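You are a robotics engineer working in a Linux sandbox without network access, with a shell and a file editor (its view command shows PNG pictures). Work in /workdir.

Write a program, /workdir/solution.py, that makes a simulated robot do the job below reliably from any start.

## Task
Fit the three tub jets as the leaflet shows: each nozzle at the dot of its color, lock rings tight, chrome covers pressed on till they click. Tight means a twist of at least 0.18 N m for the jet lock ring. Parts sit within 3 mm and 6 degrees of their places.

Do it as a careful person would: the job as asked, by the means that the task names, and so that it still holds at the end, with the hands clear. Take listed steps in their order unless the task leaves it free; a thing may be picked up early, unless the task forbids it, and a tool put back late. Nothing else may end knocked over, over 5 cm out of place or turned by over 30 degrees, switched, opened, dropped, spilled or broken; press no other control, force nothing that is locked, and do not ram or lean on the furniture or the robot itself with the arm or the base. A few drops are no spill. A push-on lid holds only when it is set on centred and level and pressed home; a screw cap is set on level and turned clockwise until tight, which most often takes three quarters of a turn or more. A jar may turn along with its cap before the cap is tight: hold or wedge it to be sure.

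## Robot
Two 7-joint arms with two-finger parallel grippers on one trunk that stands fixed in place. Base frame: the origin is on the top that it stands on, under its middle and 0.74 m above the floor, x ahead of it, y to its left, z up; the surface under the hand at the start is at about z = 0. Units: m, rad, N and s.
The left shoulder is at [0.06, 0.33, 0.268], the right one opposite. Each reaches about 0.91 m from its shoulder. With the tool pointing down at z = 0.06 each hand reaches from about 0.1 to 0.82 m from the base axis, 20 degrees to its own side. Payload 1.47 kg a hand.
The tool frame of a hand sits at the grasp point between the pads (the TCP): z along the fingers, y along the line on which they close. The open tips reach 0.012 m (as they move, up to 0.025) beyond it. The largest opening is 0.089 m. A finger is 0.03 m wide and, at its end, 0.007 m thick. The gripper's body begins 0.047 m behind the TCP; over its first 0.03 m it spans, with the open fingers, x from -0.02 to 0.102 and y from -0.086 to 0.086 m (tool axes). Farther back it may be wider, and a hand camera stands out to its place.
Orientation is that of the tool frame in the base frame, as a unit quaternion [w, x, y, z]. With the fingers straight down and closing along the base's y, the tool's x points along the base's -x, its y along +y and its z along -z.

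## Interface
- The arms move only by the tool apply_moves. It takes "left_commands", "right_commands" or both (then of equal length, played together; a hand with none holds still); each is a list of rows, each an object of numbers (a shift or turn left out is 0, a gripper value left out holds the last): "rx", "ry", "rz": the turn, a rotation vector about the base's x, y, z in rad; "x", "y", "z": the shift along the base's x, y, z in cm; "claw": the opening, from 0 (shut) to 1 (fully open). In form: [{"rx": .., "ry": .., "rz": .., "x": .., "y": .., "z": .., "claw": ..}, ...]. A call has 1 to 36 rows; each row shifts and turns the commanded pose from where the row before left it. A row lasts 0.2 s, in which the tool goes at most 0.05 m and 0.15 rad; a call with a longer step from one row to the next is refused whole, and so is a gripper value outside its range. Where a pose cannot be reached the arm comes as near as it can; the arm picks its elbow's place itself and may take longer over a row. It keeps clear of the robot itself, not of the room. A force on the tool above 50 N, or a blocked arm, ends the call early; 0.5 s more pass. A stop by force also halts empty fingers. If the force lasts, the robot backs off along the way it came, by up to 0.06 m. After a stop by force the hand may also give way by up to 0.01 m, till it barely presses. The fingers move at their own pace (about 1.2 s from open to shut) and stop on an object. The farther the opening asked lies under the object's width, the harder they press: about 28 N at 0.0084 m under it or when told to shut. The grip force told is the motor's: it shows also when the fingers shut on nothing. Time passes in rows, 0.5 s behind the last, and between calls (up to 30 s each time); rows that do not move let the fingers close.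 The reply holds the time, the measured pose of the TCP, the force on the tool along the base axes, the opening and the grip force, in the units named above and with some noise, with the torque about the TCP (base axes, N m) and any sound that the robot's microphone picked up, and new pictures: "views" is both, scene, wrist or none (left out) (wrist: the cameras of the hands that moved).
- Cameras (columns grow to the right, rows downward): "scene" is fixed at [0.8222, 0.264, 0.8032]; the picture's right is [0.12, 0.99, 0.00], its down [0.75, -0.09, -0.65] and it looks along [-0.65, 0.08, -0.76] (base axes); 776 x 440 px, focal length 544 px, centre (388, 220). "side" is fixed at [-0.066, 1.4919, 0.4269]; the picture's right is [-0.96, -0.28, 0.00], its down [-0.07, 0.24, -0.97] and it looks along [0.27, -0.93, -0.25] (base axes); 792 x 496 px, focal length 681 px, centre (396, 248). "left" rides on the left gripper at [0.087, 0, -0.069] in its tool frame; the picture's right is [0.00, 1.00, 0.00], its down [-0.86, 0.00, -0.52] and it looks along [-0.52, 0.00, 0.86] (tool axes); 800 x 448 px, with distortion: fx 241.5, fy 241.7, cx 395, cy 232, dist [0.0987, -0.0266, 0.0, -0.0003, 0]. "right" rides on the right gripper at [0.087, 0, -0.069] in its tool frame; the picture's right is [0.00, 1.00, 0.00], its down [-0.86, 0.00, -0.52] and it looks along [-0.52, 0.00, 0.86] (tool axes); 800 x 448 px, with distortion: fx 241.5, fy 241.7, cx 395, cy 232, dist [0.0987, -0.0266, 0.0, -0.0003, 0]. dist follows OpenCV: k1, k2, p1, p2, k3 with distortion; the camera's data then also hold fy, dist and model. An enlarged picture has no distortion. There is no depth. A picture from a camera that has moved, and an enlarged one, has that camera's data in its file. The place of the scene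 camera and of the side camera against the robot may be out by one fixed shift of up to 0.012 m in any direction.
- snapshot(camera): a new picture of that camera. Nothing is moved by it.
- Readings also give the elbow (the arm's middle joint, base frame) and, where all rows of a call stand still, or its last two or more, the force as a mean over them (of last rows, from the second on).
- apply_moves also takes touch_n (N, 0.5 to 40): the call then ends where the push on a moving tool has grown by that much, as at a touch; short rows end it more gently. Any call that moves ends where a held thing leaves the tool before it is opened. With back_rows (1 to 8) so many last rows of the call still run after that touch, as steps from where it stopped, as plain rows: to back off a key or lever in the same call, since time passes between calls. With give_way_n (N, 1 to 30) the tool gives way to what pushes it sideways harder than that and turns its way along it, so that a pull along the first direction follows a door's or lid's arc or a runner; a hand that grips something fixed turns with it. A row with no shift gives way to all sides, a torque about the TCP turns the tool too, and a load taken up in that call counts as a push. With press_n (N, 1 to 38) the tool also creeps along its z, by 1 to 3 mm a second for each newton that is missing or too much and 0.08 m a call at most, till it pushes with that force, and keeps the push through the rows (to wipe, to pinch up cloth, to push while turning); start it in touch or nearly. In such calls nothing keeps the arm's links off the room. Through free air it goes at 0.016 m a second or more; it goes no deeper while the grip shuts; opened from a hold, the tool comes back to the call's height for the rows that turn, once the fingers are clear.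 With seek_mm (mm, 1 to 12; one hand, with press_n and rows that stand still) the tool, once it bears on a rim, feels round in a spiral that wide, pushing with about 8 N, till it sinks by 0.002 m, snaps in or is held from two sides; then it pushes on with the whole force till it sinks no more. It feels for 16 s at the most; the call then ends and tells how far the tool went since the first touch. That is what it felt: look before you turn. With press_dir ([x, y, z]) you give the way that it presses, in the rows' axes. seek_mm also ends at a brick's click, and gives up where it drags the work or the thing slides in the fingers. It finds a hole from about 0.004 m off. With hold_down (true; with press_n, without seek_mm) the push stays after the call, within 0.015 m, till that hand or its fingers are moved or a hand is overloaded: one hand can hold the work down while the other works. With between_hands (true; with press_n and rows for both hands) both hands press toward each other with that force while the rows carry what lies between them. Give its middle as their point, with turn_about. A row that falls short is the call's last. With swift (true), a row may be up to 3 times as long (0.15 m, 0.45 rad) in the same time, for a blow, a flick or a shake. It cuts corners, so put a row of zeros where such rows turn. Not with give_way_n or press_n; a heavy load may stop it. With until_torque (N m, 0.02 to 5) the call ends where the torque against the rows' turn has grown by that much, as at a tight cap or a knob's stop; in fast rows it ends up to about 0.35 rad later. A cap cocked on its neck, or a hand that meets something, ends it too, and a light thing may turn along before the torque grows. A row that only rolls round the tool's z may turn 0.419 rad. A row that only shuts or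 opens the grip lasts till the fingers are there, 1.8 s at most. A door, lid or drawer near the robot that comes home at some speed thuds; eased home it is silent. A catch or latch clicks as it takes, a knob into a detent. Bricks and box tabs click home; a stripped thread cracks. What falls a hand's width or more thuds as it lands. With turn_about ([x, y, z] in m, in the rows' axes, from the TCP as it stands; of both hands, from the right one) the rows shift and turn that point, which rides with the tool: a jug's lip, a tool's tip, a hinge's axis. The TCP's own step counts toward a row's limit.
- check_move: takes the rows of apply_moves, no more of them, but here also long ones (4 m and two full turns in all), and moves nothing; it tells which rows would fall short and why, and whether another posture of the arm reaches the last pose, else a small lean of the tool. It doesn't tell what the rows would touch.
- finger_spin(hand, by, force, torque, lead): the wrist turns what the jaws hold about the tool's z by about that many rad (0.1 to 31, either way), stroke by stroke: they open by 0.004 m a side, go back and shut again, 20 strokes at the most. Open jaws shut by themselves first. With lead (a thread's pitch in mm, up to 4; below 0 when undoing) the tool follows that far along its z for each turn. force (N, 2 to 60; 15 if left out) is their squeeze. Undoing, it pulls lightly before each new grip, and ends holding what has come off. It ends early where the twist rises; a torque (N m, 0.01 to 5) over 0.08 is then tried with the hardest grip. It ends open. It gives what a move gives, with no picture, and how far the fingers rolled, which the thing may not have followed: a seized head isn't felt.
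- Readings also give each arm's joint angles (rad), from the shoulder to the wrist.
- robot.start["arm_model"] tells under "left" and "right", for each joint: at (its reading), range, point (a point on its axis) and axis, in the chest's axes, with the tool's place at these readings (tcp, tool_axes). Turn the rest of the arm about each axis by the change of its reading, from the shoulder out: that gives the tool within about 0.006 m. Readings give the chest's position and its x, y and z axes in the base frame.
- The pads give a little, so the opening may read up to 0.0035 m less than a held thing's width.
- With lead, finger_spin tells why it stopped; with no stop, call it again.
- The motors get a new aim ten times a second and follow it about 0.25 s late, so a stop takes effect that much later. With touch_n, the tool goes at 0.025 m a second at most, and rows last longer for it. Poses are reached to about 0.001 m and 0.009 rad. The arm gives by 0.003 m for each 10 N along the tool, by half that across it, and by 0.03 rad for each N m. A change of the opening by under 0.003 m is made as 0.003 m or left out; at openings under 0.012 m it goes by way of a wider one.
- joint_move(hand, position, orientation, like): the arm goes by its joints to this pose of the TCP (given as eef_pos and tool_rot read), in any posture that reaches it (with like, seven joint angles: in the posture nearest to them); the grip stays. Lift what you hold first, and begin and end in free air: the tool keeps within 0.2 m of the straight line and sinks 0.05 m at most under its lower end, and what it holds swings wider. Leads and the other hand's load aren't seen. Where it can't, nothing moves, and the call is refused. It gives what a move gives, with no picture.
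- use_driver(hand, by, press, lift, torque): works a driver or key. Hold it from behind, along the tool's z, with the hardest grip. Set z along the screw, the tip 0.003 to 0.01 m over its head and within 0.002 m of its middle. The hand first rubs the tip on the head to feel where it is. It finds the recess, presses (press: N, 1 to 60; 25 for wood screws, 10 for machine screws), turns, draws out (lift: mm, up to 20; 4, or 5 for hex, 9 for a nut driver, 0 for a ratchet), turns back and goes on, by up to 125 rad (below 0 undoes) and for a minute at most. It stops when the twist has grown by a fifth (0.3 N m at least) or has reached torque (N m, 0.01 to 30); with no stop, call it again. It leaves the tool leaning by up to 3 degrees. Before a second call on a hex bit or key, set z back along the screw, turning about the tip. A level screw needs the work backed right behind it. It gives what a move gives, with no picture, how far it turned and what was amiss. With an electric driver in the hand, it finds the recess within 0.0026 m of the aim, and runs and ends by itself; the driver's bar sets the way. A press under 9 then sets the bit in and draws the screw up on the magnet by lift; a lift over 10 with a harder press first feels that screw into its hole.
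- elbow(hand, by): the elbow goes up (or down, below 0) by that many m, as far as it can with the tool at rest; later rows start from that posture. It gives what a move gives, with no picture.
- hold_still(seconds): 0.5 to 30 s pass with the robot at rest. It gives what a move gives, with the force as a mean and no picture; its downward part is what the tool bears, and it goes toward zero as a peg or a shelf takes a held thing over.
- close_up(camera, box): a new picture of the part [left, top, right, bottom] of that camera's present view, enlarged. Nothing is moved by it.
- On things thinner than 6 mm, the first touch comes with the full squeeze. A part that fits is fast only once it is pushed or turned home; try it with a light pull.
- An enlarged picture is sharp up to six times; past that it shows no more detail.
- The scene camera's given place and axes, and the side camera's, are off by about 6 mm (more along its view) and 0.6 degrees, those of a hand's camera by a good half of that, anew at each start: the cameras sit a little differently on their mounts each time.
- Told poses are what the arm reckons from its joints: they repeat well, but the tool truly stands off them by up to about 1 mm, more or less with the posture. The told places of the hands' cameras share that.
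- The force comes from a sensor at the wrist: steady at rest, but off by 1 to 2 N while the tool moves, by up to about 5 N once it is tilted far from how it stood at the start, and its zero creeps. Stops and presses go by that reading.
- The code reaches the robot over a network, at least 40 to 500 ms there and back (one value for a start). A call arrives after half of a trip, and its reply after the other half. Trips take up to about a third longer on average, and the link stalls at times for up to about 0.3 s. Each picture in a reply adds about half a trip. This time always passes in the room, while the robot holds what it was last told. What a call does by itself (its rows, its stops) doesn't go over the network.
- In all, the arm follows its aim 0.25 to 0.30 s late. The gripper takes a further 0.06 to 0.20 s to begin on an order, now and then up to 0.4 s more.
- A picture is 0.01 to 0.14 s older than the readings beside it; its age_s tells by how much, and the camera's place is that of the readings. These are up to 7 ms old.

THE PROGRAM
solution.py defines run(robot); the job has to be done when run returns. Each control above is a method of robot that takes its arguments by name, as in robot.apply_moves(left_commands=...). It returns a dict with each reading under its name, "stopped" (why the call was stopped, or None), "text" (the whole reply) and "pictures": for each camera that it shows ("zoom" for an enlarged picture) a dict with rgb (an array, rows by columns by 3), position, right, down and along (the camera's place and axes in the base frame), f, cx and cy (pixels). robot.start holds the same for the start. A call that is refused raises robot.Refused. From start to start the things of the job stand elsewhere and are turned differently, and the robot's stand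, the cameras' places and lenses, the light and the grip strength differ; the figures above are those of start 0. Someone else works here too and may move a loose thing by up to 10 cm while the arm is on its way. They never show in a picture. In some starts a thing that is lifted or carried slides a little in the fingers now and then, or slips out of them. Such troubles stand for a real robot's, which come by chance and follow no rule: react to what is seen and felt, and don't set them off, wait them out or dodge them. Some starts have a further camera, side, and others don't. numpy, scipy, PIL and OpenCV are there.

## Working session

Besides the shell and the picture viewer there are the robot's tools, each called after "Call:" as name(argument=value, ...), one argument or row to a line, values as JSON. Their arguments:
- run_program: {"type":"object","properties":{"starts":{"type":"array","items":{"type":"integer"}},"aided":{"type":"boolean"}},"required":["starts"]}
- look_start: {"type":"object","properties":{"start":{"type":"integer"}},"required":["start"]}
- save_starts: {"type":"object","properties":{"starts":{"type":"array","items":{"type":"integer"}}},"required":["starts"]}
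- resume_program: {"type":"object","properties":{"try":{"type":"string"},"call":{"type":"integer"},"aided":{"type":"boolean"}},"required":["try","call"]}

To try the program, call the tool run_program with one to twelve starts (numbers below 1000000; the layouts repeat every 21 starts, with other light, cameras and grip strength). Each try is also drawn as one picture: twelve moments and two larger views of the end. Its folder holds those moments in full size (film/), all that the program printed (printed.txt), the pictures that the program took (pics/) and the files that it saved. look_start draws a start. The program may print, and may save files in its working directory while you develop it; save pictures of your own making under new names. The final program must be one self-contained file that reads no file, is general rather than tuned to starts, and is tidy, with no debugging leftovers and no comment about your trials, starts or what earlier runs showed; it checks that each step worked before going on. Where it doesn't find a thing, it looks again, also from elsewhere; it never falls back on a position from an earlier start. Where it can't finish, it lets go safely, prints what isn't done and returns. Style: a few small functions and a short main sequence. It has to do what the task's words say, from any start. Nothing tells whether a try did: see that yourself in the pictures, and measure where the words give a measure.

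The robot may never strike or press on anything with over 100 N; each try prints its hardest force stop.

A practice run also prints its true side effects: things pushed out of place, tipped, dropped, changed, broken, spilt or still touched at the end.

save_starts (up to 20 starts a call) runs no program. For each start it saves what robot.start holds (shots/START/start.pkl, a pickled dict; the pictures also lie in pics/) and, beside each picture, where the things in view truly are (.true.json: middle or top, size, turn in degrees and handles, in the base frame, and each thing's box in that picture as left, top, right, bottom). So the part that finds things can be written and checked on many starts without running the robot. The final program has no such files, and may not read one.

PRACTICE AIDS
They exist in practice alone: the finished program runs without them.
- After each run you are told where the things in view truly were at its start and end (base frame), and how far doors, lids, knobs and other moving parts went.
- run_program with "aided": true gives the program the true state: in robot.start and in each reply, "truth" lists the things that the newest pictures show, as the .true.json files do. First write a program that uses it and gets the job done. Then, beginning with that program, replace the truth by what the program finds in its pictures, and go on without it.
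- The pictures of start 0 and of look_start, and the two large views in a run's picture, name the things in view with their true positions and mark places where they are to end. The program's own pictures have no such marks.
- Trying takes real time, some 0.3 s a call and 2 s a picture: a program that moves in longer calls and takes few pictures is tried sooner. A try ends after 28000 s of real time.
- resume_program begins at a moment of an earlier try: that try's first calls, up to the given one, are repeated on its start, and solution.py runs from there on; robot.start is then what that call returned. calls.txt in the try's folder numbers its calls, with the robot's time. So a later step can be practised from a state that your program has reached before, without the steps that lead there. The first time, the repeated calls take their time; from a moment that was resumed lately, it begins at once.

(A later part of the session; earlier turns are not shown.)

```bash
cd /workdir && cat dev/build.sh && cat dev/log.py && cat dev/res.py && cat dev/drop.py && cat dev/sum.py && cat dev/lg.sh && cat dev/pic.py
```

```text
#!/bin/bash
# no argument: the plain program; with an argument: the library parts plus that dev file
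cd /workdir
if [ -z "$1" ]; then cat src/*.py > solution.py; else cat src/*.py dev/$1 > solution.py; fi


# ======== development logging
import time as _time, pickle as _pickle
np.set_printoptions(precision=4, suppress=True, linewidth=200)
_L=[]; _P=[]; _S={'clock':0,'truth':None,'n':0,'pic':0,'depth':0}
def _log(s): _L.append(f"{_S['n']:3d} [{_S['clock']:6.1f}] {'  '*_S['depth']}{s}"); open('log.txt','w').write('\n'.join(_L)+'\n')
def _fmt(x):
    if isinstance(x,Thing): return f"<{x.shape.name} {x.colour or ''} {np.round(x.foot*1000,1)} ax={np.round(x.axis,2)} s={x.score:.2f}{'' if x.bar is None else ' bar=%.2f'%x.bar}>"
    if isinstance(x,Shape): return x.name
    if isinstance(x,np.ndarray): return str(np.round(x*1000,1))
    if isinstance(x,float): return f'{x:.4f}'
    if isinstance(x,(tuple,list)): return '('+', '.join(map(_fmt,x))+')' if len(x)<8 else '..'
    if isinstance(x,dict): return '{'+', '.join(f'{k}:{_fmt(v)}' for k,v in x.items())+'}'
    if isinstance(x,(Hand,Room,View)) or callable(x): return ''
    return str(x)
class _Robot:
    def __init__(s,r): s._r=r; s.start=r.start; s.Refused=r.Refused
    def __getattr__(s,name):
        f=getattr(s._r,name)
        def call(**kw):
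            r=f(**kw); _S['n']+=1; _S['clock']=r.get('clock',_S['clock'])
            if r.get('truth'): _S['truth']=r['truth']
            ex={a:b for a,b in r.items() if not a.startswith(('left','right','chest','stopped')) and a not in('text','pictures','truth','clock','arm_model','stops so far')}
            if name=='close_up': _S['pic']+=1; _log(f"picture #{_S['pic']}")
            elif name=='snapshot': pass
            elif name=='check_move':
                if 'every row' not in r['text']: _log('check '+r['text'][26:170])
            elif r['stopped'] or ex or name!='apply_moves' or 'touch_n' in kw or 'press_n' in kw or (len(kw.get('left_commands',[]))==1 and r['left_finger_force']>1 and r['left_grip_width']>0.005):
                _log(f"{name[:5]} {kw.get('touch_n','')}{'ease' if 'press_n' in kw else ''} p={np.array(r['left_eef_pos'])*1000} w={r['left_grip_width']} ff={r['left_finger_force']} F={r['left_force']} Tz={r['left_ft_torque'][2]} {(r['stopped'] or '').replace('stopped in ','').replace(' (left hand)','').replace('the force on the tool changed by as much as was asked','touch').split('; the comm')[0][:150]} {ex or ''}")
            return r
        return call
def _wrap(f,name,quiet=False,nest=True):
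    def g(*a,**k):
        args=' '.join(filter(None,map(_fmt,a)))
        if nest: _log(f'{name} {args}'); _S['depth']+=1
        try: r=f(*a,**k)
        finally:
            if nest: _S['depth']-=1
        if not (quiet and (r or 'touch_n' in k)): _log(f"{name} -> {_fmt(r)}" if nest else f"{name} {args if quiet else _fmt(a[2:]) if name=='press' else ''} -> {_fmt(r)}")
        return r
    return g
def _fit(f):
    def g(view,guess,*a):
        r=f(view,guess,*a)
        if not _S.get('scan'):
            t=[q for q in (_S['truth'] or []) if r.shape.name in q['name'] and np.linalg.norm(q['centre']-r.middle)<0.02]
            _log(f"fit {_fmt(r)} moved {_fmt(r.foot-guess.foot)}"+(f" err {_fmt(r.middle-t[0]['centre'])} tilt {t[0]['tilt']}" if t else ''))
        return r
    return g
def _quiet(f,name):
    def g(self,*a,**k):
        _S['scan']=1; t=_time.process_time(); old=list(self.things); r=f(self,*a,**k); _S['scan']=0
        _log(f"{name} {_time.process_time()-t:.1f}s "+(_fmt(r) if r is not None else ' '.join(_fmt(x) for x in self.things if x not in old))); return r
    return g
fit=_fit(fit); Room.scan=_quiet(Room.scan,'scan'); Room.sockets_in=_quiet(Room.sockets_in,'sockets'); Hand.move=_wrap(Hand.move,'MOVE',True,False)
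for _n in 'best_grip in_hand press'.split(): globals()[_n]=_wrap(globals()[_n],_n,False,False)
for _n in 'calibrate take put_down stand_up turn_over set_on centre mount'.split():
    if _n in globals(): globals()[_n]=_wrap(globals()[_n],_n)
_cal=calibrate
def calibrate(hand,room):
    r=_cal(hand,room); _log(f'camera mount {hand.mount.tolist()}'); return r
def _resumed(robot, mount, jets, shape):
    robot.start = robot.hold_still(seconds=0.5) | {'pictures': robot._r.snapshot(camera='left')['pictures'], 'arm_model': {'left': {'point': [[0.06,0.33,0]]}}}
    hand = Hand(robot); hand.mount = np.array(mount); room = Room(hand)
    room.jets = {c: Thing(shape, np.array([x*MM, y*MM, HOME[shape]]), UP) for c,(x,y) in jets.items()}; room.leaflet = room.panel_frame()
    return hand, room
_run=run
def run(robot):
    try: _run(_Robot(robot))
    except Exception:
        import traceback; _log('CRASH '+traceback.format_exc()[-1500:]); print('CRASH')
    _log(f'end cpu {_time.process_time():.0f}')
# res.py RUN SOCKET|STEM body.py : builds solution.py for a resumed run, with the calibration of that run
import sys,re,glob
L=open(f'/workdir/runs/{sys.argv[1]}/log.txt').read()
mount=re.findall(r'camera mount (.*)',L)[-1]
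jets={c:(float(x),float(y)) for c,x,y in re.findall(r'(\w+):<\w+ +\[ *([-\d.]+) +([-\d.]+)',re.findall(r'sockets .*',L)[-1])}
src=''.join(open(f).read() for f in sorted(glob.glob('/workdir/src/*.py')))+open('/workdir/dev/log.py').read()
body=''.join('    '+l+'\n' for l in sys.stdin.read().split('\n'))
open('/workdir/solution.py','w').write(src+f"\ndef _run(robot):\n    hand, room = _resumed(robot, {mount}, {jets}, {sys.argv[2]})\n"+body)


# ======== practice only: let go of the part somewhere along its first carry
_D={'armed':False,'done':set(),'rng':None}
_hover=hover
def hover(hand, room, colour, height, lean):
    if _D['rng'] is None: _D['rng']=np.random.default_rng(int(abs(hand.mount).sum()*1e7)+_SEED)
    key=(colour,round(hand.opening,2) if hand.opening<0.025 or hand.opening>0.052 else _D['shape'])
    key=(colour,_D['shape'])
    if key not in _D['done'] and _D['shape'] in _KINDS:
        _D['done'].add(key)
        jet=room.jets[colour]
        heading = bearing(jet.foot - hand.base) + 0.8
        spot, clear = jet.foot * [1, 1, 0] - 0.04 * level(heading), max(height, ABOVE_JETS)
        hand.rise(clear)
        rows=hand.path(spot+clear*UP,heading,lean,40*MM)
        k=int(_D['rng'].integers(0,len(rows)))
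        rows=[dict(r) for r in rows[:k+2]]+[dict(STILL)]
        rows[k]['claw']=min(hand.opening+0.02,WIDEST)/WIDEST
        before=hand.robot.snapshot(camera='scene').get('truth') or []
        hand.send(rows); hand.adopt_pose(); hand.grip(GRIP[_D['shape']].shut); hand.send([STILL]*5)
        after=hand.robot.snapshot(camera='scene').get('truth') or []
        after+=[q for q in hand.robot.snapshot(camera='left').get('truth') or [] if q not in after and not any(q['name']==a['name'] and np.allclose(q['centre'],a['centre']) for a in after)]
        new=[q for q in after if ('jet' in q['name']) and not any(q['name']==b['name'] and np.linalg.norm(np.subtract(q['centre'],b['centre']))<0.003 for b in before)]
        mid=room.panel_frame()[0]
        _log(f"DROP {colour} {_D['shape'].name} row {k}/{len(hand.path(spot+clear*UP,heading,lean,40*MM))+k} at {_fmt(hand.tcp-mid)}: "+'; '.join(f"{q['name']} {_fmt(np.array(q['centre'])-mid)} tilt {q['tilt']}" for q in new))
    return _hover(hand, room, colour, height, lean)
_mount=mount
def mount(hand, room, colour, shape, fasten):
    _D['shape']=shape
    return _mount(hand, room, colour, shape, fasten)
_KINDS=(NOZZLE,GASKET,RING,COVER); _SEED=0
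# sum.py RUN : one line per start with what was out of the ordinary
import sys,glob,re
for d in sorted(glob.glob(f'/workdir/runs/{sys.argv[1]}_start*'),key=lambda s:int(s.split('start')[1])):
    try: L=open(d+'/log.txt').read().split('\n')
    except FileNotFoundError: print(d,'no log'); continue
    ev=[]; cur=''; cnt={}
    def flush():
        exp={'take':1,'set_on':1,'ease':{'nozzle':1,'gasket':1,'ring':1,'cover':2}.get(cur.split()[-1] if cur else '',0),'finge':1,'scan':3}
        odd=[f'{k}x{v}' for k,v in cnt.items() if v>exp.get(k,0)]
        if odd: ev.append(f"{cur}@{at}: {' '.join(odd)}")
    at=0
    for l in L:
        m=re.match(r'\s*(\d+) \[\s*([\d.]+)\]\s+(.*)',l)
        if not m: continue
        n,t,s=m.groups(); w=s.split()
        if w[0]=='mount' and w[1]!='->': flush(); cur=w[1]+' '+w[-1]; cnt={}; at=n
        for key,hit in (('take',w[0]=='take' and w[1]!='->'),('set_on',w[0]=='set_on' and w[1]!='->'),('ease','ease' in w),('finge',w[0]=='finge'),('stand_up',w[0]=='stand_up' and w[1]!='->'),('turn_over',w[0]=='turn_over' and w[1]!='->'),('put_down',w[0]=='put_down' and w[1]!='->'),('centre',w[0]=='centre' and w[1]!='->'),('MOVEFAIL',w[0]=='MOVE' and not re.search(r'(135|190)\. *\]',s)),('FAILED',s=='mount -> False'),('NOSET',s=='set_on -> False'),('scan',w[0]=='scan'),('LIMIT','its limit' in s),('check',w[0]=='check')):
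            if hit: cnt[key]=cnt.get(key,0)+1
        h=re.search(r"'heard': '([^']*)'",s)
        if h and h.group(1)!='snap': cnt[h.group(1)]=cnt.get(h.group(1),0)+1
    flush(); print(d.split('/')[-1],f'{t}s','|',' | '.join(ev))
#!/bin/bash
# lg.sh run from_pattern lines width
f=/workdir/runs/$1/log.txt
n=$(grep -n -m1 -- "$2" $f | cut -d: -f1)
tail -n +$n $f | grep -v "picture #\|press ->\|Tz=[-0-9.]*  {'stops so far': '[^']*'}\|s=0.[012].*moved.*\]$\|MOVE.*135\. \] *-> False" | sed -E "s/\{'stops so far': '[^']*'\}//; s/ ax=\[-?0\.0? +-?0\.0? +1\. ?\]//g; s/ +/ /g; s/\[ /[/g; s/ \]/]/g; s/ Tz=[-0-9.]*//; s/^ ?([0-9]+) \[[ 0-9.]*\]/\1/; s/the held thing left the tool/LEFT/" | head -${3:-60} | cut -c1-${4:-150}
import sys,glob,os
# usage: pic.py run cols width k1 k2 ... (k-th zoom picture) -> dev/a.png
fs=sorted(glob.glob(f'/workdir/runs/{sys.argv[1]}/pics/*_zoom.png'),key=lambda f:int(os.path.basename(f).split('_')[0]))
os.system(f"python3 /workdir/dev/mont.py /workdir/dev/a.png {sys.argv[2]} {sys.argv[3]} "+' '.join(fs[int(k)-1] for k in sys.argv[4:]))
```

```bash
cd /workdir; ls runs | tail -30
```

```text
031_start37
031_start38
031_start39
031_start40
031_start41
032_start31
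033_start42
033_start43
033_start44
033_start45
033_start46
033_start47
033_start48
033_start49
033_start50
033_start51
033_start52
033_start53
034_start0
034_start2
034_start4
034_start6
034_start7
034_start9
035_start0
035_start2
035_start4
035_start6
035_start7
035_start9
```

```bash
cd /workdir; cat src/*.py dev/log.py dev/drop.py > solution.py && python3 -c "
import solution
print('ok')" && python3 -m pyflakes solution.py 2>&1 | head; awk 'length>120{print FILENAME": "FNR": "length}' src/*.py; nproc; cat dev/ev.py | head -40
```

```text
ok
python3.13: No module named pyflakes
src/3_room.py: 51: 122
src/3_room.py: 97: 123
src/3_room.py: 116: 122
2
# ev.py RUN START... : the scan on the pictures taken after each practice drop
import sys,glob,re,os,json,time
for f in sorted(glob.glob('/workdir/src/[0-4]*.py')): exec(compile(open(f).read(),f,'exec'),globals())
from PIL import Image
np.set_printoptions(precision=2, suppress=True, linewidth=160)
SH={'nozzle':NOZZLE,'gasket':GASKET,'ring':RING,'cover':COVER}
def load(run):
    d=f'/workdir/runs/{run}'; L=open(d+'/log.txt').read()
    fs=sorted(glob.glob(d+'/pics/*_zoom.png'),key=lambda f:int(os.path.basename(f).split('_')[0]))
    mount=np.array(eval(re.findall(r'camera mount (.*)',L)[-1]))
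    jets={c:Thing(STEM,np.array([float(x)*MM,float(y)*MM,HOME[STEM]]),UP) for c,x,y in re.findall(r'(\w+):<\w+ +\[ *([-\d.]+) +([-\d.]+)',re.findall(r'sockets .*',L)[1])}
    def view(k):
        j=json.load(open(fs[k-1][:-3]+'json')); j={a:np.array(b) if isinstance(b,list) else b for a,b in j.items()}; j['rgb']=np.array(Image.open(fs[k-1]).convert('RGB')); return View(j,mount)
    class H: base=np.array([0.06,0.33,0])
    def room():
        r=Room(H()); r.jets=jets; r.leaflet=r.panel_frame(); return r
    return L.split('\n'),view,room
def fmt(t,mid=0): return f"{t.shape.name[-6:]}{np.round((t.middle-mid)*1000).astype(int)} t{np.degrees(np.arccos(np.clip(t.axis[2],-1,1))):.0f} s{t.score:.2f}"
def job(run):
    L,view,room=load(run); out=[]
    for i,l in enumerate(L):
        m=re.search(r'DROP \w+ (?:lock )?(\w+) row.*?\]: [\w ]*?(nozzle|gasket|ring|cover) \[ *([-\d.]+) +([-\d.]+) +([-\d.]+) *\] tilt (\d+)',l)
        if not m or float(m[5])<0: continue
        sh=SH[m[1]]; mid=room().panel_frame()[0]; true=mid+np.array([float(m[k]) for k in (3,4,5)])*MM
        pics=[]
        for a,b in zip(L[i:],L[i+1:]):
            if re.search(r'mount ->|take -> <',a): break
            if 'picture #' in a and ' scan' in b: pics.append(int(a.split('#')[1]))
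        seen=[k for k in pics if view(k).shows(circle(true,sh.radius)).all()]
        hits=[]; ph=[]; t0=time.time(); use=seen[:4]+[k for k in pics if k not in seen][:3]
        for k in use:
            r=room(); r.fallen={sh}; r.scan(view(k),sh)
            near=[t for t in r.things if gap(t.middle,true)<0.02]
            if k in seen: hits.append(fmt(near[0],true) if near else '-')
            ph+=[f'#{k} '+fmt(t,mid) for t in r.things if t not in near and t.shape is sh and (not t.upright or t.on_panel)]
        out.append(f"{run[-6:]} {m[1]} {m[3]},{m[4]},{m[5]} t{m[6]} {seen[:4]}: {' | '.join(hits)}"+(f"\n      OTHERS {' | '.join(ph[:4])} ({len(ph)})" if ph else '')+f' {(time.time()-t0)/max(len(use),1):.0f}s')
    return out
if __name__=='__main__':
    from multiprocessing import Pool
    cv2.setNumThreads(1)
```

Call:
run_program(
  starts=[0,2,3,4,6,7,9,12,14,19],
  aided=true,
)

```text
start 0: the program ran to its end; ended at 1552 s after 1685 calls; force stops 0; side effects: none; picture: runs/036_start0/film.png
truly, at the start (base frame, m): blue jet nozzle middle [0.22, 0.669, 0.035], turned -157.0 degrees; jet gasket middle [0.213, 0.135, 0.017], turned -90.0 degrees; yellow jet nozzle middle [0.161, 0.568, 0.035], turned 11.0 degrees; jet gasket middle [0.258, 0.05, 0.017], turned -90.0 degrees; grey jet nozzle middle [0.257, 0.575, 0.035], turned 31.0 degrees; jet gasket middle [0.303, 0.135, 0.017], turned -90.0 degrees; jet lock ring middle [0.429, 0.598, 0.015], turned -170.0 degrees; chrome jet cover middle [0.382, 0.286, 0.021], turned 135.0 degrees; jet lock ring middle [0.427, 0.499, 0.015], turned 41.0 degrees; chrome jet cover middle [0.408, 0.16, 0.021], turned -16.0 degrees; jet lock ring middle [0.409, 0.407, 0.015], turned -1.0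 degrees; chrome jet cover middle [0.408, 0.04, 0.021], turned -62.0 degrees; teal pajama top middle [0.31, -0.228, 0.022], its own corners (two of the hem, then the upper outer ends) [[0.333, -0.279, 0.003], [0.304, -0.224, 0.002], [0.372, -0.196, 0.001], [0.195, -0.272, 0.002]], the middle of its top edge [0.275, -0.183, 0.002], 22% lying open
truly, at the end (base frame, m): blue jet nozzle middle [0.253, 0.45, 0.067], turned 174.0 degrees; jet gasket middle [0.264, 0.375, 0.077], turned -25.0 degrees; yellow jet nozzle middle [0.253, 0.35, 0.067], turned -49.0 degrees; jet gasket middle [0.288, 0.17, 0.022], turned 68.0 degrees; grey jet nozzle middle [0.059, 0.248, 0.028], turned -13.0 degrees; jet gasket middle [0.254, 0.45, 0.059], turned -12.0 degrees; jet lock ring middle [0.429, 0.598, 0.015], turned -170.0 degrees; chrome jet cover middle [0.344, 0.343, 0.021], turned 169.0 degrees; jet lock ring middle [0.253, 0.45, 0.069], turned 69.0 degrees; chrome jet cover middle [0.253, 0.45, 0.071], turned 92.0 degrees; jet lock ring middle [0.295, 0.403, 0.065], turned 47.0 degrees; chrome jet cover middle [0.408, 0.04, 0.021], turned -62.0 degrees; jet panel middle [0.253, 0.35, 0.039], turned -90.0 degrees; tub jets board middle [0.328, 0.35, 0.007], turned -90.0 degrees; teal pajama top middle [0.31, -0.228, 0.022], its own corners (two of the hem, then the upper outer ends) [[0.333, -0.279, 0.003], [0.304, -0.224, 0.002], [0.372, -0.196, 0.001], [0.195, -0.272, 0.002]], the middle of its top edge [0.275, -0.183, 0.002], 22% lying open; tub jets leaflet middle [0.6, 0.35, 0.133], turned -90.0 degrees
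Not done on the yellow jet: gasket, lock ring, cover.
Not done on the grey jet: nozzle, gasket, lock ring, cover.

start 2: the program ran to its end; ended at 1884 s after 1084 calls; force stops 0; side effects: none; picture: runs/036_start2/film.png
truly, at the start (base frame, m): blue jet nozzle middle [0.241, 0.691, 0.035], turned -65.0 degrees; jet gasket middle [0.213, 0.135, 0.017], turned -90.0 degrees; yellow jet nozzle middle [0.218, 0.575, 0.035], turned -90.0 degrees; jet gasket middle [0.258, 0.05, 0.017], turned -90.0 degrees; grey jet nozzle middle [0.27, 0.591, 0.035], turned 108.0 degrees; jet gasket middle [0.303, 0.135, 0.017], turned -90.0 degrees; jet lock ring middle [0.403, 0.6, 0.015], turned -90.0 degrees; chrome jet cover middle [0.403, 0.28, 0.021], turned -90.0 degrees; jet lock ring middle [0.434, 0.511, 0.015], turned -145.0 degrees; chrome jet cover middle [0.403, 0.19, 0.021], turned -90.0 degrees; jet lock ring middle [0.366, 0.411, 0.015], turned -130.0 degrees; chrome jet cover middle [0.375, 0.095, 0.021], turned 83.0 degrees; jet panel middle [0.253, 0.35, 0.039], turned -90.0 degrees; tub jets leaflet middle [0.6, 0.35, 0.133], turned -90.0 degrees; tub jets board middle [0.328, 0.35, 0.007], turned -90.0 degrees; teal pajama top middle [0.31, -0.228, 0.022], its own corners (two of the hem, then the upper outer ends) [[0.333, -0.279, 0.003], [0.304, -0.224, 0.002], [0.372, -0.196, 0.001], [0.195, -0.272, 0.002]], the middle of its top edge [0.275, -0.183, 0.002], 22% lying open
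truly, at the end (base frame, m): blue jet nozzle middle [0.253, 0.45, 0.067], turned -103.0 degrees; jet gasket middle [0.253, 0.25, 0.059], turned -67.0 degrees; yellow jet nozzle middle [0.253, 0.35, 0.067], turned -100.0 degrees; jet gasket middle [0.254, 0.35, 0.059], turned -26.0 degrees; grey jet nozzle middle [0.252, 0.25, 0.067], turned -112.0 degrees; jet gasket middle [0.254, 0.45, 0.059], turned 108.0 degrees; jet lock ring middle [0.253, 0.35, 0.069], turned -87.0 degrees; chrome jet cover middle [0.253, 0.45, 0.071], turned -69.0 degrees; jet lock ring middle [0.253, 0.45, 0.069], turned -169.0 degrees; chrome jet cover middle [0.253, 0.25, 0.071], turned -17.0 degrees; jet lock ring middle [0.253, 0.25, 0.069], turned -135.0 degrees; chrome jet cover middle [0.253, 0.35, 0.071], turned 129.0 degrees; jet panel middle [0.253, 0.35, 0.039], turned -90.0 degrees; tub jets board middle [0.328, 0.35, 0.007], turned -90.0 degrees; teal pajama top middle [0.31, -0.228, 0.022], its own corners (two of the hem, then the upper outer ends) [[0.333, -0.279, 0.003], [0.304, -0.224, 0.002], [0.372, -0.196, 0.001], [0.195, -0.272, 0.002]], the middle of its top edge [0.275, -0.183, 0.002], 22% lying open; tub jets leaflet middle [0.6, 0.35, 0.133], turned -90.0 degrees

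start 3: the program ran to its end; ended at 2420 s after 904 calls; force stops 0; side effects: none; picture: runs/036_start3/film.png
truly, at the start (base frame, m): blue jet nozzle middle [0.268, 0.575, 0.035], turned -179.0 degrees; jet gasket middle [0.213, 0.035, 0.017], turned -90.0 degrees; yellow jet nozzle middle [0.11, 0.499, 0.014], turned -85.0 degrees; jet gasket middle [0.258, -0.05, 0.017], turned -90.0 degrees; grey jet nozzle middle [0.265, 0.501, 0.035], turned 9.0 degrees; jet gasket middle [0.303, 0.035, 0.017], turned -90.0 degrees; jet lock ring middle [0.443, 0.498, 0.015], turned 42.0 degrees; chrome jet cover middle [0.424, 0.179, 0.021], turned -139.0 degrees; jet lock ring middle [0.403, 0.415, 0.015], turned -90.0 degrees; chrome jet cover middle [0.375, 0.09, 0.021], turned 170.0 degrees; jet lock ring middle [0.374, 0.33, 0.015], turned -111.0 degrees; chrome jet cover middle [0.436, -0.002, 0.021], turned -111.0 degrees; jet panel middle [0.253, 0.25, 0.039], turned -90.0 degrees; tub jets board middle [0.328, 0.25, 0.007], turned -90.0 degrees; tub jets leaflet middle [0.6, 0.25, 0.133], turned -90.0 degrees
truly, at the end (base frame, m): blue jet nozzle middle [0.329, 0.453, 0.021], turned 47.0 degrees; jet gasket middle [0.253, 0.25, 0.059], turned -89.0 degrees; yellow jet nozzle middle [0.252, 0.25, 0.067], turned -92.0 degrees; jet gasket middle [0.258, -0.05, 0.017], turned -90.0 degrees; grey jet nozzle middle [0.327, 0.378, 0.021], turned 26.0 degrees; jet gasket middle [0.303, 0.035, 0.017], turned -90.0 degrees; jet lock ring middle [0.443, 0.498, 0.015], turned 42.0 degrees; chrome jet cover middle [0.148, 0.252, 0.018], turned 105.0 degrees; jet lock ring middle [0.403, 0.415, 0.015], turned -90.0 degrees; chrome jet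 cover middle [0.253, 0.25, 0.071], turned -126.0 degrees; jet lock ring middle [0.252, 0.25, 0.069], turned -79.0 degrees; chrome jet cover middle [0.436, -0.002, 0.021], turned -111.0 degrees; jet panel middle [0.252, 0.25, 0.039], turned -90.0 degrees; tub jets board middle [0.328, 0.25, 0.007], turned -90.0 degrees; teal pajama top middle [0.31, -0.328, 0.022], its own corners (two of the hem, then the upper outer ends) [[0.333, -0.379, 0.003], [0.304, -0.324, 0.002], [0.372, -0.296, 0.001], [0.195, -0.372, 0.002]], the middle of its top edge [0.275, -0.283, 0.002], 22% lying open; tub jets leaflet middle [0.6, 0.25, 0.133], turned -90.0 degrees
Not done on the blue jet: nozzle, gasket, lock ring, cover.
Not done on the grey jet: nozzle, gasket, lock ring, cover.

start 4: the program ran to its end; ended at 1940 s after 1009 calls; force stops 1, the hardest at 50 N; side effects: none; picture: runs/036_start4/film.png
truly, at the start (base frame, m): blue jet nozzle middle [0.317, 0.634, 0.035], turned -142.0 degrees; jet gasket middle [0.213, 0.135, 0.017], turned -90.0 degrees; yellow jet nozzle middle [0.226, 0.596, 0.035], turned -45.0 degrees; jet gasket middle [0.258, 0.05, 0.017], turned -90.0 degrees; grey jet nozzle middle [0.307, 0.58, 0.035], turned 31.0 degrees; jet gasket middle [0.303, 0.135, 0.017], turned -90.0 degrees; jet lock ring middle [0.403, 0.6, 0.015], turned -90.0 degrees; chrome jet cover middle [0.375, 0.293, 0.021], turned 8.0 degrees; jet lock ring middle [0.412, 0.516, 0.015], turned -90.0 degrees; chrome jet cover middle [0.431, 0.133, 0.021], turned -157.0 degrees; jet lock ring middle [0.403, 0.43, 0.015], turned -90.0 degrees; chrome jet cover middle [0.41, 0.042, 0.021], turned -21.0 degrees; tub jets leaflet middle [0.6, 0.35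, 0.133], turned -90.0 degrees; jet panel middle [0.253, 0.35, 0.039], turned -90.0 degrees; teal pajama top middle [0.31, -0.228, 0.022], its own corners (two of the hem, then the upper outer ends) [[0.333, -0.279, 0.003], [0.304, -0.224, 0.002], [0.372, -0.196, 0.001], [0.195, -0.272, 0.002]], the middle of its top edge [0.275, -0.183, 0.002], 22% lying open; folded pajama top middle [0.577, -0.264, 0.031], turned 1.0 degrees
truly, at the end (base frame, m): blue jet nozzle middle [0.25, 0.452, 0.067], turned -112.0 degrees; jet gasket middle [0.251, 0.452, 0.06], turned -17.0 degrees; yellow jet nozzle middle [0.251, 0.351, 0.067], turned 75.0 degrees; jet gasket middle [0.252, 0.352, 0.06], turned -27.0 degrees; grey jet nozzle middle [0.252, 0.251, 0.067], turned 162.0 degrees; jet gasket middle [0.252, 0.252, 0.06], turned -85.0 degrees; jet lock ring middle [0.338, 0.284, 0.015], turned -102.0 degrees; chrome jet cover middle [0.251, 0.452, 0.071], turned 71.0 degrees; jet lock ring middle [0.251, 0.452, 0.069], turned -61.0 degrees; chrome jet cover middle [0.365, 0.227, 0.021], turned -123.0 degrees; jet lock ring middle [0.252, 0.352, 0.069], turned -15.0 degrees; chrome jet cover middle [0.252, 0.352, 0.071], turned 71.0 degrees; jet panel middle [0.252, 0.352, 0.039], turned -90.0 degrees; tub jets board middle [0.328, 0.35, 0.007], turned -90.0 degrees; teal pajama top middle [0.31, -0.228, 0.022], its own corners (two of the hem, then the upper outer ends) [[0.333, -0.279, 0.003], [0.304, -0.224, 0.002], [0.372, -0.196, 0.001], [0.195, -0.272, 0.002]], the middle of its top edge [0.275, -0.183, 0.002], 22% lying open; tub jets leaflet middle [0.6, 0.35, 0.133], turned -90.0 degrees
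Not done on the grey jet: lock ring, cover.

start 6: the program ran to its end; ended at 838 s after 556 calls; force stops 0; side effects: none; picture: runs/036_start6/film.png
truly, at the start (base frame, m): blue jet nozzle middle [0.195, 0.656, 0.035], turned 29.0 degrees; jet gasket middle [0.213, 0.135, 0.017], turned -90.0 degrees; yellow jet nozzle middle [0.108, 0.438, 0.028], turned 43.0 degrees; jet gasket middle [0.258, 0.05, 0.017], turned -90.0 degrees; grey jet nozzle middle [0.196, 0.564, 0.035], turned -50.0 degrees; jet gasket middle [0.303, 0.135, 0.017], turned -90.0 degrees; jet lock ring middle [0.403, 0.6, 0.015], turned -90.0 degrees; chrome jet cover middle [0.403, 0.28, 0.021], turned -90.0 degrees; jet lock ring middle [0.368, 0.53, 0.015], turned 172.0 degrees; chrome jet cover middle [0.403, 0.19, 0.021], turned -90.0 degrees; jet lock ring middle [0.361, 0.404, 0.015], turned 3.0 degrees; chrome jet cover middle [0.378, 0.075, 0.021], turned -137.0 degrees; jet panel middle [0.253, 0.35, 0.039], turned -90.0 degrees; tub jets board middle [0.328, 0.35, 0.007], turned -90.0 degrees; tub jets leaflet middle [0.6, 0.35, 0.133], turned -90.0 degrees; teal pajama top middle [0.31, -0.228, 0.022], its own corners (two of the hem, then the upper outer ends) [[0.333, -0.279, 0.003], [0.304, -0.224, 0.002], [0.372, -0.196, 0.001], [0.195, -0.272, 0.002]], the middle of its top edge [0.275, -0.183, 0.002], 22% lying open
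truly, at the end (base frame, m): blue jet nozzle middle [0.142, 0.351, 0.014], turned -169.0 degrees; jet gasket middle [0.213, 0.135, 0.017], turned -90.0 degrees; yellow jet nozzle middle [0.102, 0.42, 0.014], turned 58.0 degrees; jet gasket middle [0.258, 0.05, 0.017], turned -90.0 degrees; grey jet nozzle middle [0.149, 0.233, 0.015], turned -78.0 degrees; jet gasket middle [0.303, 0.135, 0.017], turned -90.0 degrees; jet lock ring middle [0.403, 0.6, 0.015], turned -90.0 degrees; chrome jet cover middle [0.403, 0.28, 0.021], turned -90.0 degrees; jet lock ring middle [0.368, 0.53, 0.015], turned 172.0 degrees; chrome jet cover middle [0.403, 0.19, 0.021], turned -90.0 degrees; jet lock ring middle [0.361, 0.404, 0.015], turned 3.0 degrees; chrome jet cover middle [0.378, 0.075, 0.021], turned -137.0 degrees; jet panel middle [0.254, 0.35, 0.039], turned -90.0 degrees; tub jets board middle [0.328, 0.35, 0.007], turned -90.0 degrees; teal pajama top middle [0.31, -0.228, 0.022], its own corners (two of the hem, then the upper outer ends) [[0.333, -0.279, 0.003], [0.304, -0.224, 0.002], [0.372, -0.196, 0.001], [0.195, -0.272, 0.002]], the middle of its top edge [0.275, -0.183, 0.002], 22% lying open; tub jets leaflet middle [0.6, 0.35, 0.133], turned -90.0 degrees
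Not done on the blue jet: nozzle, gasket, lock ring, cover.
Not done on the yellow jet: nozzle, gasket, lock ring, cover.
Not done on the grey jet: nozzle, gasket, lock ring, cover.

start 7: the program ran to its end; ended at 1799 s after 948 calls; force stops 0; side effects: none; picture: runs/036_start7/film.png
truly, at the start (base frame, m): blue jet nozzle middle [0.265, 0.509, 0.035], turned -124.0 degrees; jet gasket middle [0.213, 0.035, 0.017], turned -90.0 degrees; yellow jet nozzle middle [0.162, 0.489, 0.035], turned -63.0 degrees; jet gasket middle [0.258, -0.05, 0.017], turned -90.0 degrees; grey jet nozzle middle [0.211, 0.467, 0.035], turned -109.0 degrees; jet gasket middle [0.303, 0.035, 0.017], turned -90.0 degrees; jet lock ring middle [0.377, 0.488, 0.015], turned -156.0 degrees; chrome jet cover middle [0.376, 0.196, 0.021], turned -10.0 degrees; jet lock ring middle [0.437, 0.411, 0.015], turned -94.0 degrees; chrome jet cover middle [0.383, 0.093, 0.021], turned -73.0 degrees; jet lock ring middle [0.384, 0.319, 0.015], turned -47.0 degrees; chrome jet cover middle [0.444, -0.059, 0.021], turned 70.0 degrees; tub jets leaflet middle [0.6, 0.25, 0.133], turned -90.0 degrees; jet panel middle [0.253, 0.25, 0.039], turned -90.0 degrees; tub jets board middle [0.328, 0.25, 0.007], turned -90.0 degrees
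truly, at the end (base frame, m): blue jet nozzle middle [0.252, 0.35, 0.067], turned 51.0 degrees; jet gasket middle [0.254, 0.15, 0.059], turned -118.0 degrees; yellow jet nozzle middle [0.273, 0.424, 0.021], turned -94.0 degrees; jet gasket middle [0.26, 0.0, 0.01], turned 69.0 degrees; grey jet nozzle middle [0.253, 0.15, 0.067], turned 4.0 degrees; jet lock ring middle [0.252, 0.35, 0.069], turned -143.0 degrees; chrome jet cover middle [0.33, 0.228, 0.021], turned -2.0 degrees; jet lock ring middle [0.43, 0.498, 0.015], turned -91.0 degrees; chrome jet cover middle [0.253, 0.35, 0.071], turned 21.0 degrees; jet lock ring middle [0.253, 0.15, 0.069], turned 179.0 degrees; chrome jet cover middle [0.254, 0.15, 0.071], turned 138.0 degrees; jet panel middle [0.253, 0.25, 0.039], turned -90.0 degrees; tub jets board middle [0.328, 0.25, 0.007], turned -90.0 degrees; teal pajama top middle [0.31, -0.328, 0.022], its own corners (two of the hem, then the upper outer ends) [[0.333, -0.379, 0.003], [0.304, -0.324, 0.002], [0.372, -0.296, 0.001], [0.195, -0.372, 0.002]], the middle of its top edge [0.275, -0.283, 0.002], 22% lying open; tub jets leaflet middle [0.6, 0.25, 0.133], turned -90.0 degrees; folded pajama top middle [0.577, -0.364, 0.031], turned 1.0 degrees
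Not done on the yellow jet: nozzle, gasket, lock ring, cover.

start 9: the program ran to its end; ended at 2497 s after 1067 calls; force stops 0; side effects: none; picture: runs/036_start9/film.png
truly, at the start (base frame, m): blue jet nozzle middle [0.181, 0.778, 0.028], turned -10.0 degrees; jet gasket middle [0.213, 0.135, 0.017], turned -90.0 degrees; yellow jet nozzle middle [0.235, 0.56, 0.035], turned 1.0 degrees; jet gasket middle [0.258, 0.05, 0.017], turned -90.0 degrees; grey jet nozzle middle [0.33, 0.559, 0.035], turned 42.0 degrees; jet gasket middle [0.303, 0.135, 0.017], turned -90.0 degrees; jet lock ring middle [0.403, 0.6, 0.015], turned -90.0 degrees; chrome jet cover middle [0.403, 0.28, 0.021], turned -90.0 degrees; jet lock ring middle [0.397, 0.525, 0.015], turned 56.0 degrees; chrome jet cover middle [0.405, 0.211, 0.021], turned 0.0 degrees; jet lock ring middle [0.419, 0.447, 0.015], turned 5.0 degrees; chrome jet cover middle [0.374, 0.11, 0.021], turned 5.0 degrees; teal pajama top middle [0.31, -0.228, 0.022], its own corners (two of the hem, then the upper outer ends) [[0.333, -0.279, 0.003], [0.304, -0.224, 0.002], [0.372, -0.196, 0.001], [0.195, -0.272, 0.002]], the middle of its top edge [0.275, -0.183, 0.002], 22% lying open; folded pajama top middle [0.577, -0.264, 0.031], turned 1.0 degrees; folded pajama top middle [0.576, -0.256, 0.01], turned -1.0 degrees; tub jets leaflet middle [0.6, 0.35, 0.133], turned -90.0 degrees
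truly, at the end (base frame, m): blue jet nozzle middle [0.299, 0.561, 0.021], turned 35.0 degrees; jet gasket middle [0.251, 0.251, 0.06], turned -153.0 degrees; yellow jet nozzle middle [0.251, 0.351, 0.067], turned 51.0 degrees; jet gasket middle [0.265, 0.107, 0.01], turned 62.0 degrees; grey jet nozzle middle [0.251, 0.251, 0.067], turned 89.0 degrees; jet gasket middle [0.253, 0.351, 0.059], turned -28.0 degrees; jet lock ring middle [0.337, 0.272, 0.03], turned -108.0 degrees; chrome jet cover middle [0.085, 0.242, 0.014], turned -126.0 degrees; jet lock ring middle [0.252, 0.351, 0.069], turned 65.0 degrees; chrome jet cover middle [0.252, 0.351, 0.071], turned 75.0 degrees; jet lock ring middle [0.287, 0.292, 0.065], turned 36.0 degrees; chrome jet cover middle [0.374, 0.11, 0.021], turned 5.0 degrees; jet panel middle [0.252, 0.351, 0.039], turned -91.0 degrees; tub jets board middle [0.328, 0.35, 0.007], turned -90.0 degrees; teal pajama top middle [0.31, -0.228, 0.022], its own corners (two of the hem, then the upper outer ends) [[0.333, -0.279, 0.003], [0.304, -0.224, 0.002], [0.372, -0.196, 0.001], [0.195, -0.272, 0.002]], the middle of its top edge [0.275, -0.183, 0.002], 22% lying open; tub jets leaflet middle [0.6, 0.35, 0.133], turned -90.0 degrees
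Not done on the blue jet: nozzle, gasket, lock ring, cover.
Not done on the grey jet: lock ring, cover.

start 12: the program ran to its end; ended at 1096 s after 529 calls; force stops 0; side effects: jet nozzle2 on the floor; picture: runs/036_start12/film.png
truly, at the start (base frame, m): blue jet nozzle middle [0.234, 0.638, 0.035], turned -11.0 degrees; jet gasket middle [0.213, 0.135, 0.017], turned -90.0 degrees; yellow jet nozzle middle [0.109, 0.53, 0.028], turned 115.0 degrees; jet gasket middle [0.258, 0.05, 0.017], turned -90.0 degrees; grey jet nozzle middle [0.26, 0.584, 0.035], turned 103.0 degrees; jet gasket middle [0.303, 0.135, 0.017], turned -90.0 degrees; jet lock ring middle [0.403, 0.6, 0.015], turned -90.0 degrees; chrome jet cover middle [0.376, 0.296, 0.021], turned 8.0 degrees; jet lock ring middle [0.403, 0.515, 0.015], turned -90.0 degrees; chrome jet cover middle [0.403, 0.19, 0.021], turned -90.0 degrees; jet lock ring middle [0.421, 0.426, 0.015], turned -24.0 degrees; chrome jet cover middle [0.379, 0.08, 0.021], turned -117.0 degrees; teal pajama top middle [0.31, -0.228, 0.022], its own corners (two of the hem, then the upper outer ends) [[0.333, -0.279, 0.003], [0.304, -0.224, 0.002], [0.372, -0.196, 0.001], [0.195, -0.272, 0.002]], the middle of its top edge [0.275, -0.183, 0.002], 22% lying open
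truly, at the end (base frame, m): blue jet nozzle middle [0.38, 0.58, 0.021], turned -91.0 degrees; jet gasket middle [0.213, 0.135, 0.017], turned -90.0 degrees; yellow jet nozzle middle [0.076, 0.414, 0.014], turned 89.0 degrees; jet gasket middle [0.258, 0.05, 0.017], turned -90.0 degrees; grey jet nozzle middle [-0.193, 0.819, -0.726], turned -97.0 degrees; jet gasket middle [0.303, 0.135, 0.017], turned -90.0 degrees; jet lock ring middle [0.434, 0.603, 0.015], turned -72.0 degrees; chrome jet cover middle [0.376, 0.296, 0.021], turned 8.0 degrees; jet lock ring middle [0.403, 0.515, 0.015], turned -90.0 degrees; chrome jet cover middle [0.403, 0.19, 0.021], turned -90.0 degrees; jet lock ring middle [0.421, 0.426, 0.015], turned -24.0 degrees; chrome jet cover middle [0.379, 0.08, 0.021], turned -117.0 degrees; teal pajama top middle [0.31, -0.228, 0.022], its own corners (two of the hem, then the upper outer ends) [[0.333, -0.279, 0.003], [0.304, -0.224, 0.002], [0.372, -0.196, 0.001], [0.195, -0.272, 0.002]], the middle of its top edge [0.275, -0.183, 0.002], 22% lying open; folded pajama top middle [0.577, -0.264, 0.031], turned 1.0 degrees; folded pajama top middle [0.576, -0.256, 0.01], turned -1.0 degrees
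Not done on the blue jet: nozzle, gasket, lock ring, cover.
Not done on the yellow jet: nozzle, gasket, lock ring, cover.
Not done on the grey jet: nozzle, gasket, lock ring, cover.

start 14: the program ran to its end; ended at 2239 s after 1138 calls; force stops 0; side effects: none; picture: runs/036_start14/film.png
truly, at the start (base frame, m): blue jet nozzle middle [0.248, 0.692, 0.035], turned 112.0 degrees; jet gasket middle [0.213, 0.135, 0.017], turned -90.0 degrees; yellow jet nozzle middle [0.107, 0.585, 0.014], turned -93.0 degrees; jet gasket middle [0.258, 0.05, 0.017], turned -90.0 degrees; grey jet nozzle middle [0.266, 0.567, 0.035], turned -2.0 degrees; jet gasket middle [0.303, 0.135, 0.017], turned -90.0 degrees; jet lock ring middle [0.403, 0.6, 0.015], turned -90.0 degrees; chrome jet cover middle [0.403, 0.28, 0.021], turned -90.0 degrees; jet lock ring middle [0.418, 0.534, 0.015], turned -81.0 degrees; chrome jet cover middle [0.394, 0.197, 0.021], turned -4.0 degrees; jet lock ring middle [0.361, 0.439, 0.015], turned 137.0 degrees; chrome jet cover middle [0.386, 0.098, 0.021], turned 3.0 degrees; tub jets leaflet middle [0.6, 0.35, 0.133], turned -90.0 degrees; jet panel middle [0.253, 0.35, 0.039], turned -90.0 degrees; tub jets board middle [0.328, 0.35, 0.007], turned -90.0 degrees
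truly, at the end (base frame, m): blue jet nozzle middle [0.253, 0.45, 0.067], turned 165.0 degrees; jet gasket middle [0.252, 0.25, 0.059], turned -172.0 degrees; yellow jet nozzle middle [0.253, 0.35, 0.067], turned -16.0 degrees; jet gasket middle [0.253, 0.451, 0.059], turned -1.0 degrees; grey jet nozzle middle [0.252, 0.25, 0.067], turned -66.0 degrees; jet gasket middle [0.252, 0.35, 0.059], turned 53.0 degrees; jet lock ring middle [0.252, 0.35, 0.069], turned -44.0 degrees; chrome jet cover middle [0.252, 0.35, 0.071], turned -18.0 degrees; jet lock ring middle [0.252, 0.25, 0.069], turned -138.0 degrees; chrome jet cover middle [0.252, 0.25, 0.071], turned 63.0 degrees; jet lock ring middle [0.252, 0.45, 0.069], turned 180.0 degrees; chrome jet cover middle [0.252, 0.45, 0.071], turned 120.0 degrees; jet panel middle [0.252, 0.35, 0.039], turned -90.0 degrees; tub jets board middle [0.328, 0.35, 0.007], turned -90.0 degrees; teal pajama top middle [0.31, -0.228, 0.022], its own corners (two of the hem, then the upper outer ends) [[0.333, -0.279, 0.003], [0.304, -0.224, 0.002], [0.372, -0.196, 0.001], [0.195, -0.272, 0.002]], the middle of its top edge [0.275, -0.183, 0.002], 22% lying open; tub jets leaflet middle [0.6, 0.35, 0.133], turned -90.0 degrees

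start 19: the program ran to its end; ended at 1812 s after 987 calls; force stops 0; side effects: none; picture: runs/036_start19/film.png
truly, at the start (base frame, m): blue jet nozzle middle [0.276, 0.751, 0.014], turned -5.0 degrees; jet gasket middle [0.213, 0.135, 0.017], turned -90.0 degrees; yellow jet nozzle middle [0.117, 0.508, 0.014], turned -92.0 degrees; jet gasket middle [0.258, 0.05, 0.017], turned -90.0 degrees; grey jet nozzle middle [0.308, 0.602, 0.035], turned -79.0 degrees; jet gasket middle [0.303, 0.135, 0.017], turned -90.0 degrees; jet lock ring middle [0.405, 0.573, 0.015], turned -78.0 degrees; chrome jet cover middle [0.443, 0.279, 0.021], turned -31.0 degrees; jet lock ring middle [0.397, 0.497, 0.015], turned 85.0 degrees; chrome jet cover middle [0.403, 0.19, 0.021], turned -90.0 degrees; jet lock ring middle [0.394, 0.414, 0.015], turned 0.0 degrees; chrome jet cover middle [0.414, 0.059, 0.021], turned -38.0 degrees; tub jets leaflet middle [0.6, 0.35, 0.133], turned -90.0 degrees; tub jets board middle [0.328, 0.35, 0.007], turned -90.0 degrees; jet panel middle [0.253, 0.35, 0.039], turned -90.0 degrees; teal pajama top middle [0.31, -0.228, 0.022], its own corners (two of the hem, then the upper outer ends) [[0.333, -0.279, 0.003], [0.304, -0.224, 0.002], [0.372, -0.196, 0.001], [0.195, -0.272, 0.002]], the middle of its top edge [0.275, -0.183, 0.002], 22% lying open
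truly, at the end (base frame, m): blue jet nozzle middle [0.253, 0.452, 0.067], turned -57.0 degrees; jet gasket middle [0.252, 0.251, 0.059], turned -64.0 degrees; yellow jet nozzle middle [0.252, 0.351, 0.067], turned -160.0 degrees; jet gasket middle [0.253, 0.352, 0.059], turned -26.0 degrees; grey jet nozzle middle [0.252, 0.251, 0.067], turned 54.0 degrees; jet gasket middle [0.309, 0.185, 0.029], turned 28.0 degrees; jet lock ring middle [0.252, 0.351, 0.069], turned -75.0 degrees; chrome jet cover middle [0.252, 0.251, 0.071], turned 53.0 degrees; jet lock ring middle [0.252, 0.251, 0.069], turned 72.0 degrees; chrome jet cover middle [0.374, 0.262, 0.021], turned -105.0 degrees; jet lock ring middle [0.315, 0.598, 0.015], turned -10.0 degrees; chrome jet cover middle [0.252, 0.352, 0.071], turned 55.0 degrees; jet panel middle [0.252, 0.351, 0.039], turned -90.0 degrees; tub jets board middle [0.328, 0.35, 0.007], turned -90.0 degrees; teal pajama top middle [0.31, -0.228, 0.022], its own corners (two of the hem, then the upper outer ends) [[0.333, -0.279, 0.003], [0.304, -0.224, 0.002], [0.372, -0.196, 0.001], [0.195, -0.272, 0.002]], the middle of its top edge [0.275, -0.183, 0.002], 22% lying open; tub jets leaflet middle [0.6, 0.35, 0.133], turned -90.0 degrees
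Not done on the blue jet: gasket, lock ring, cover.
```

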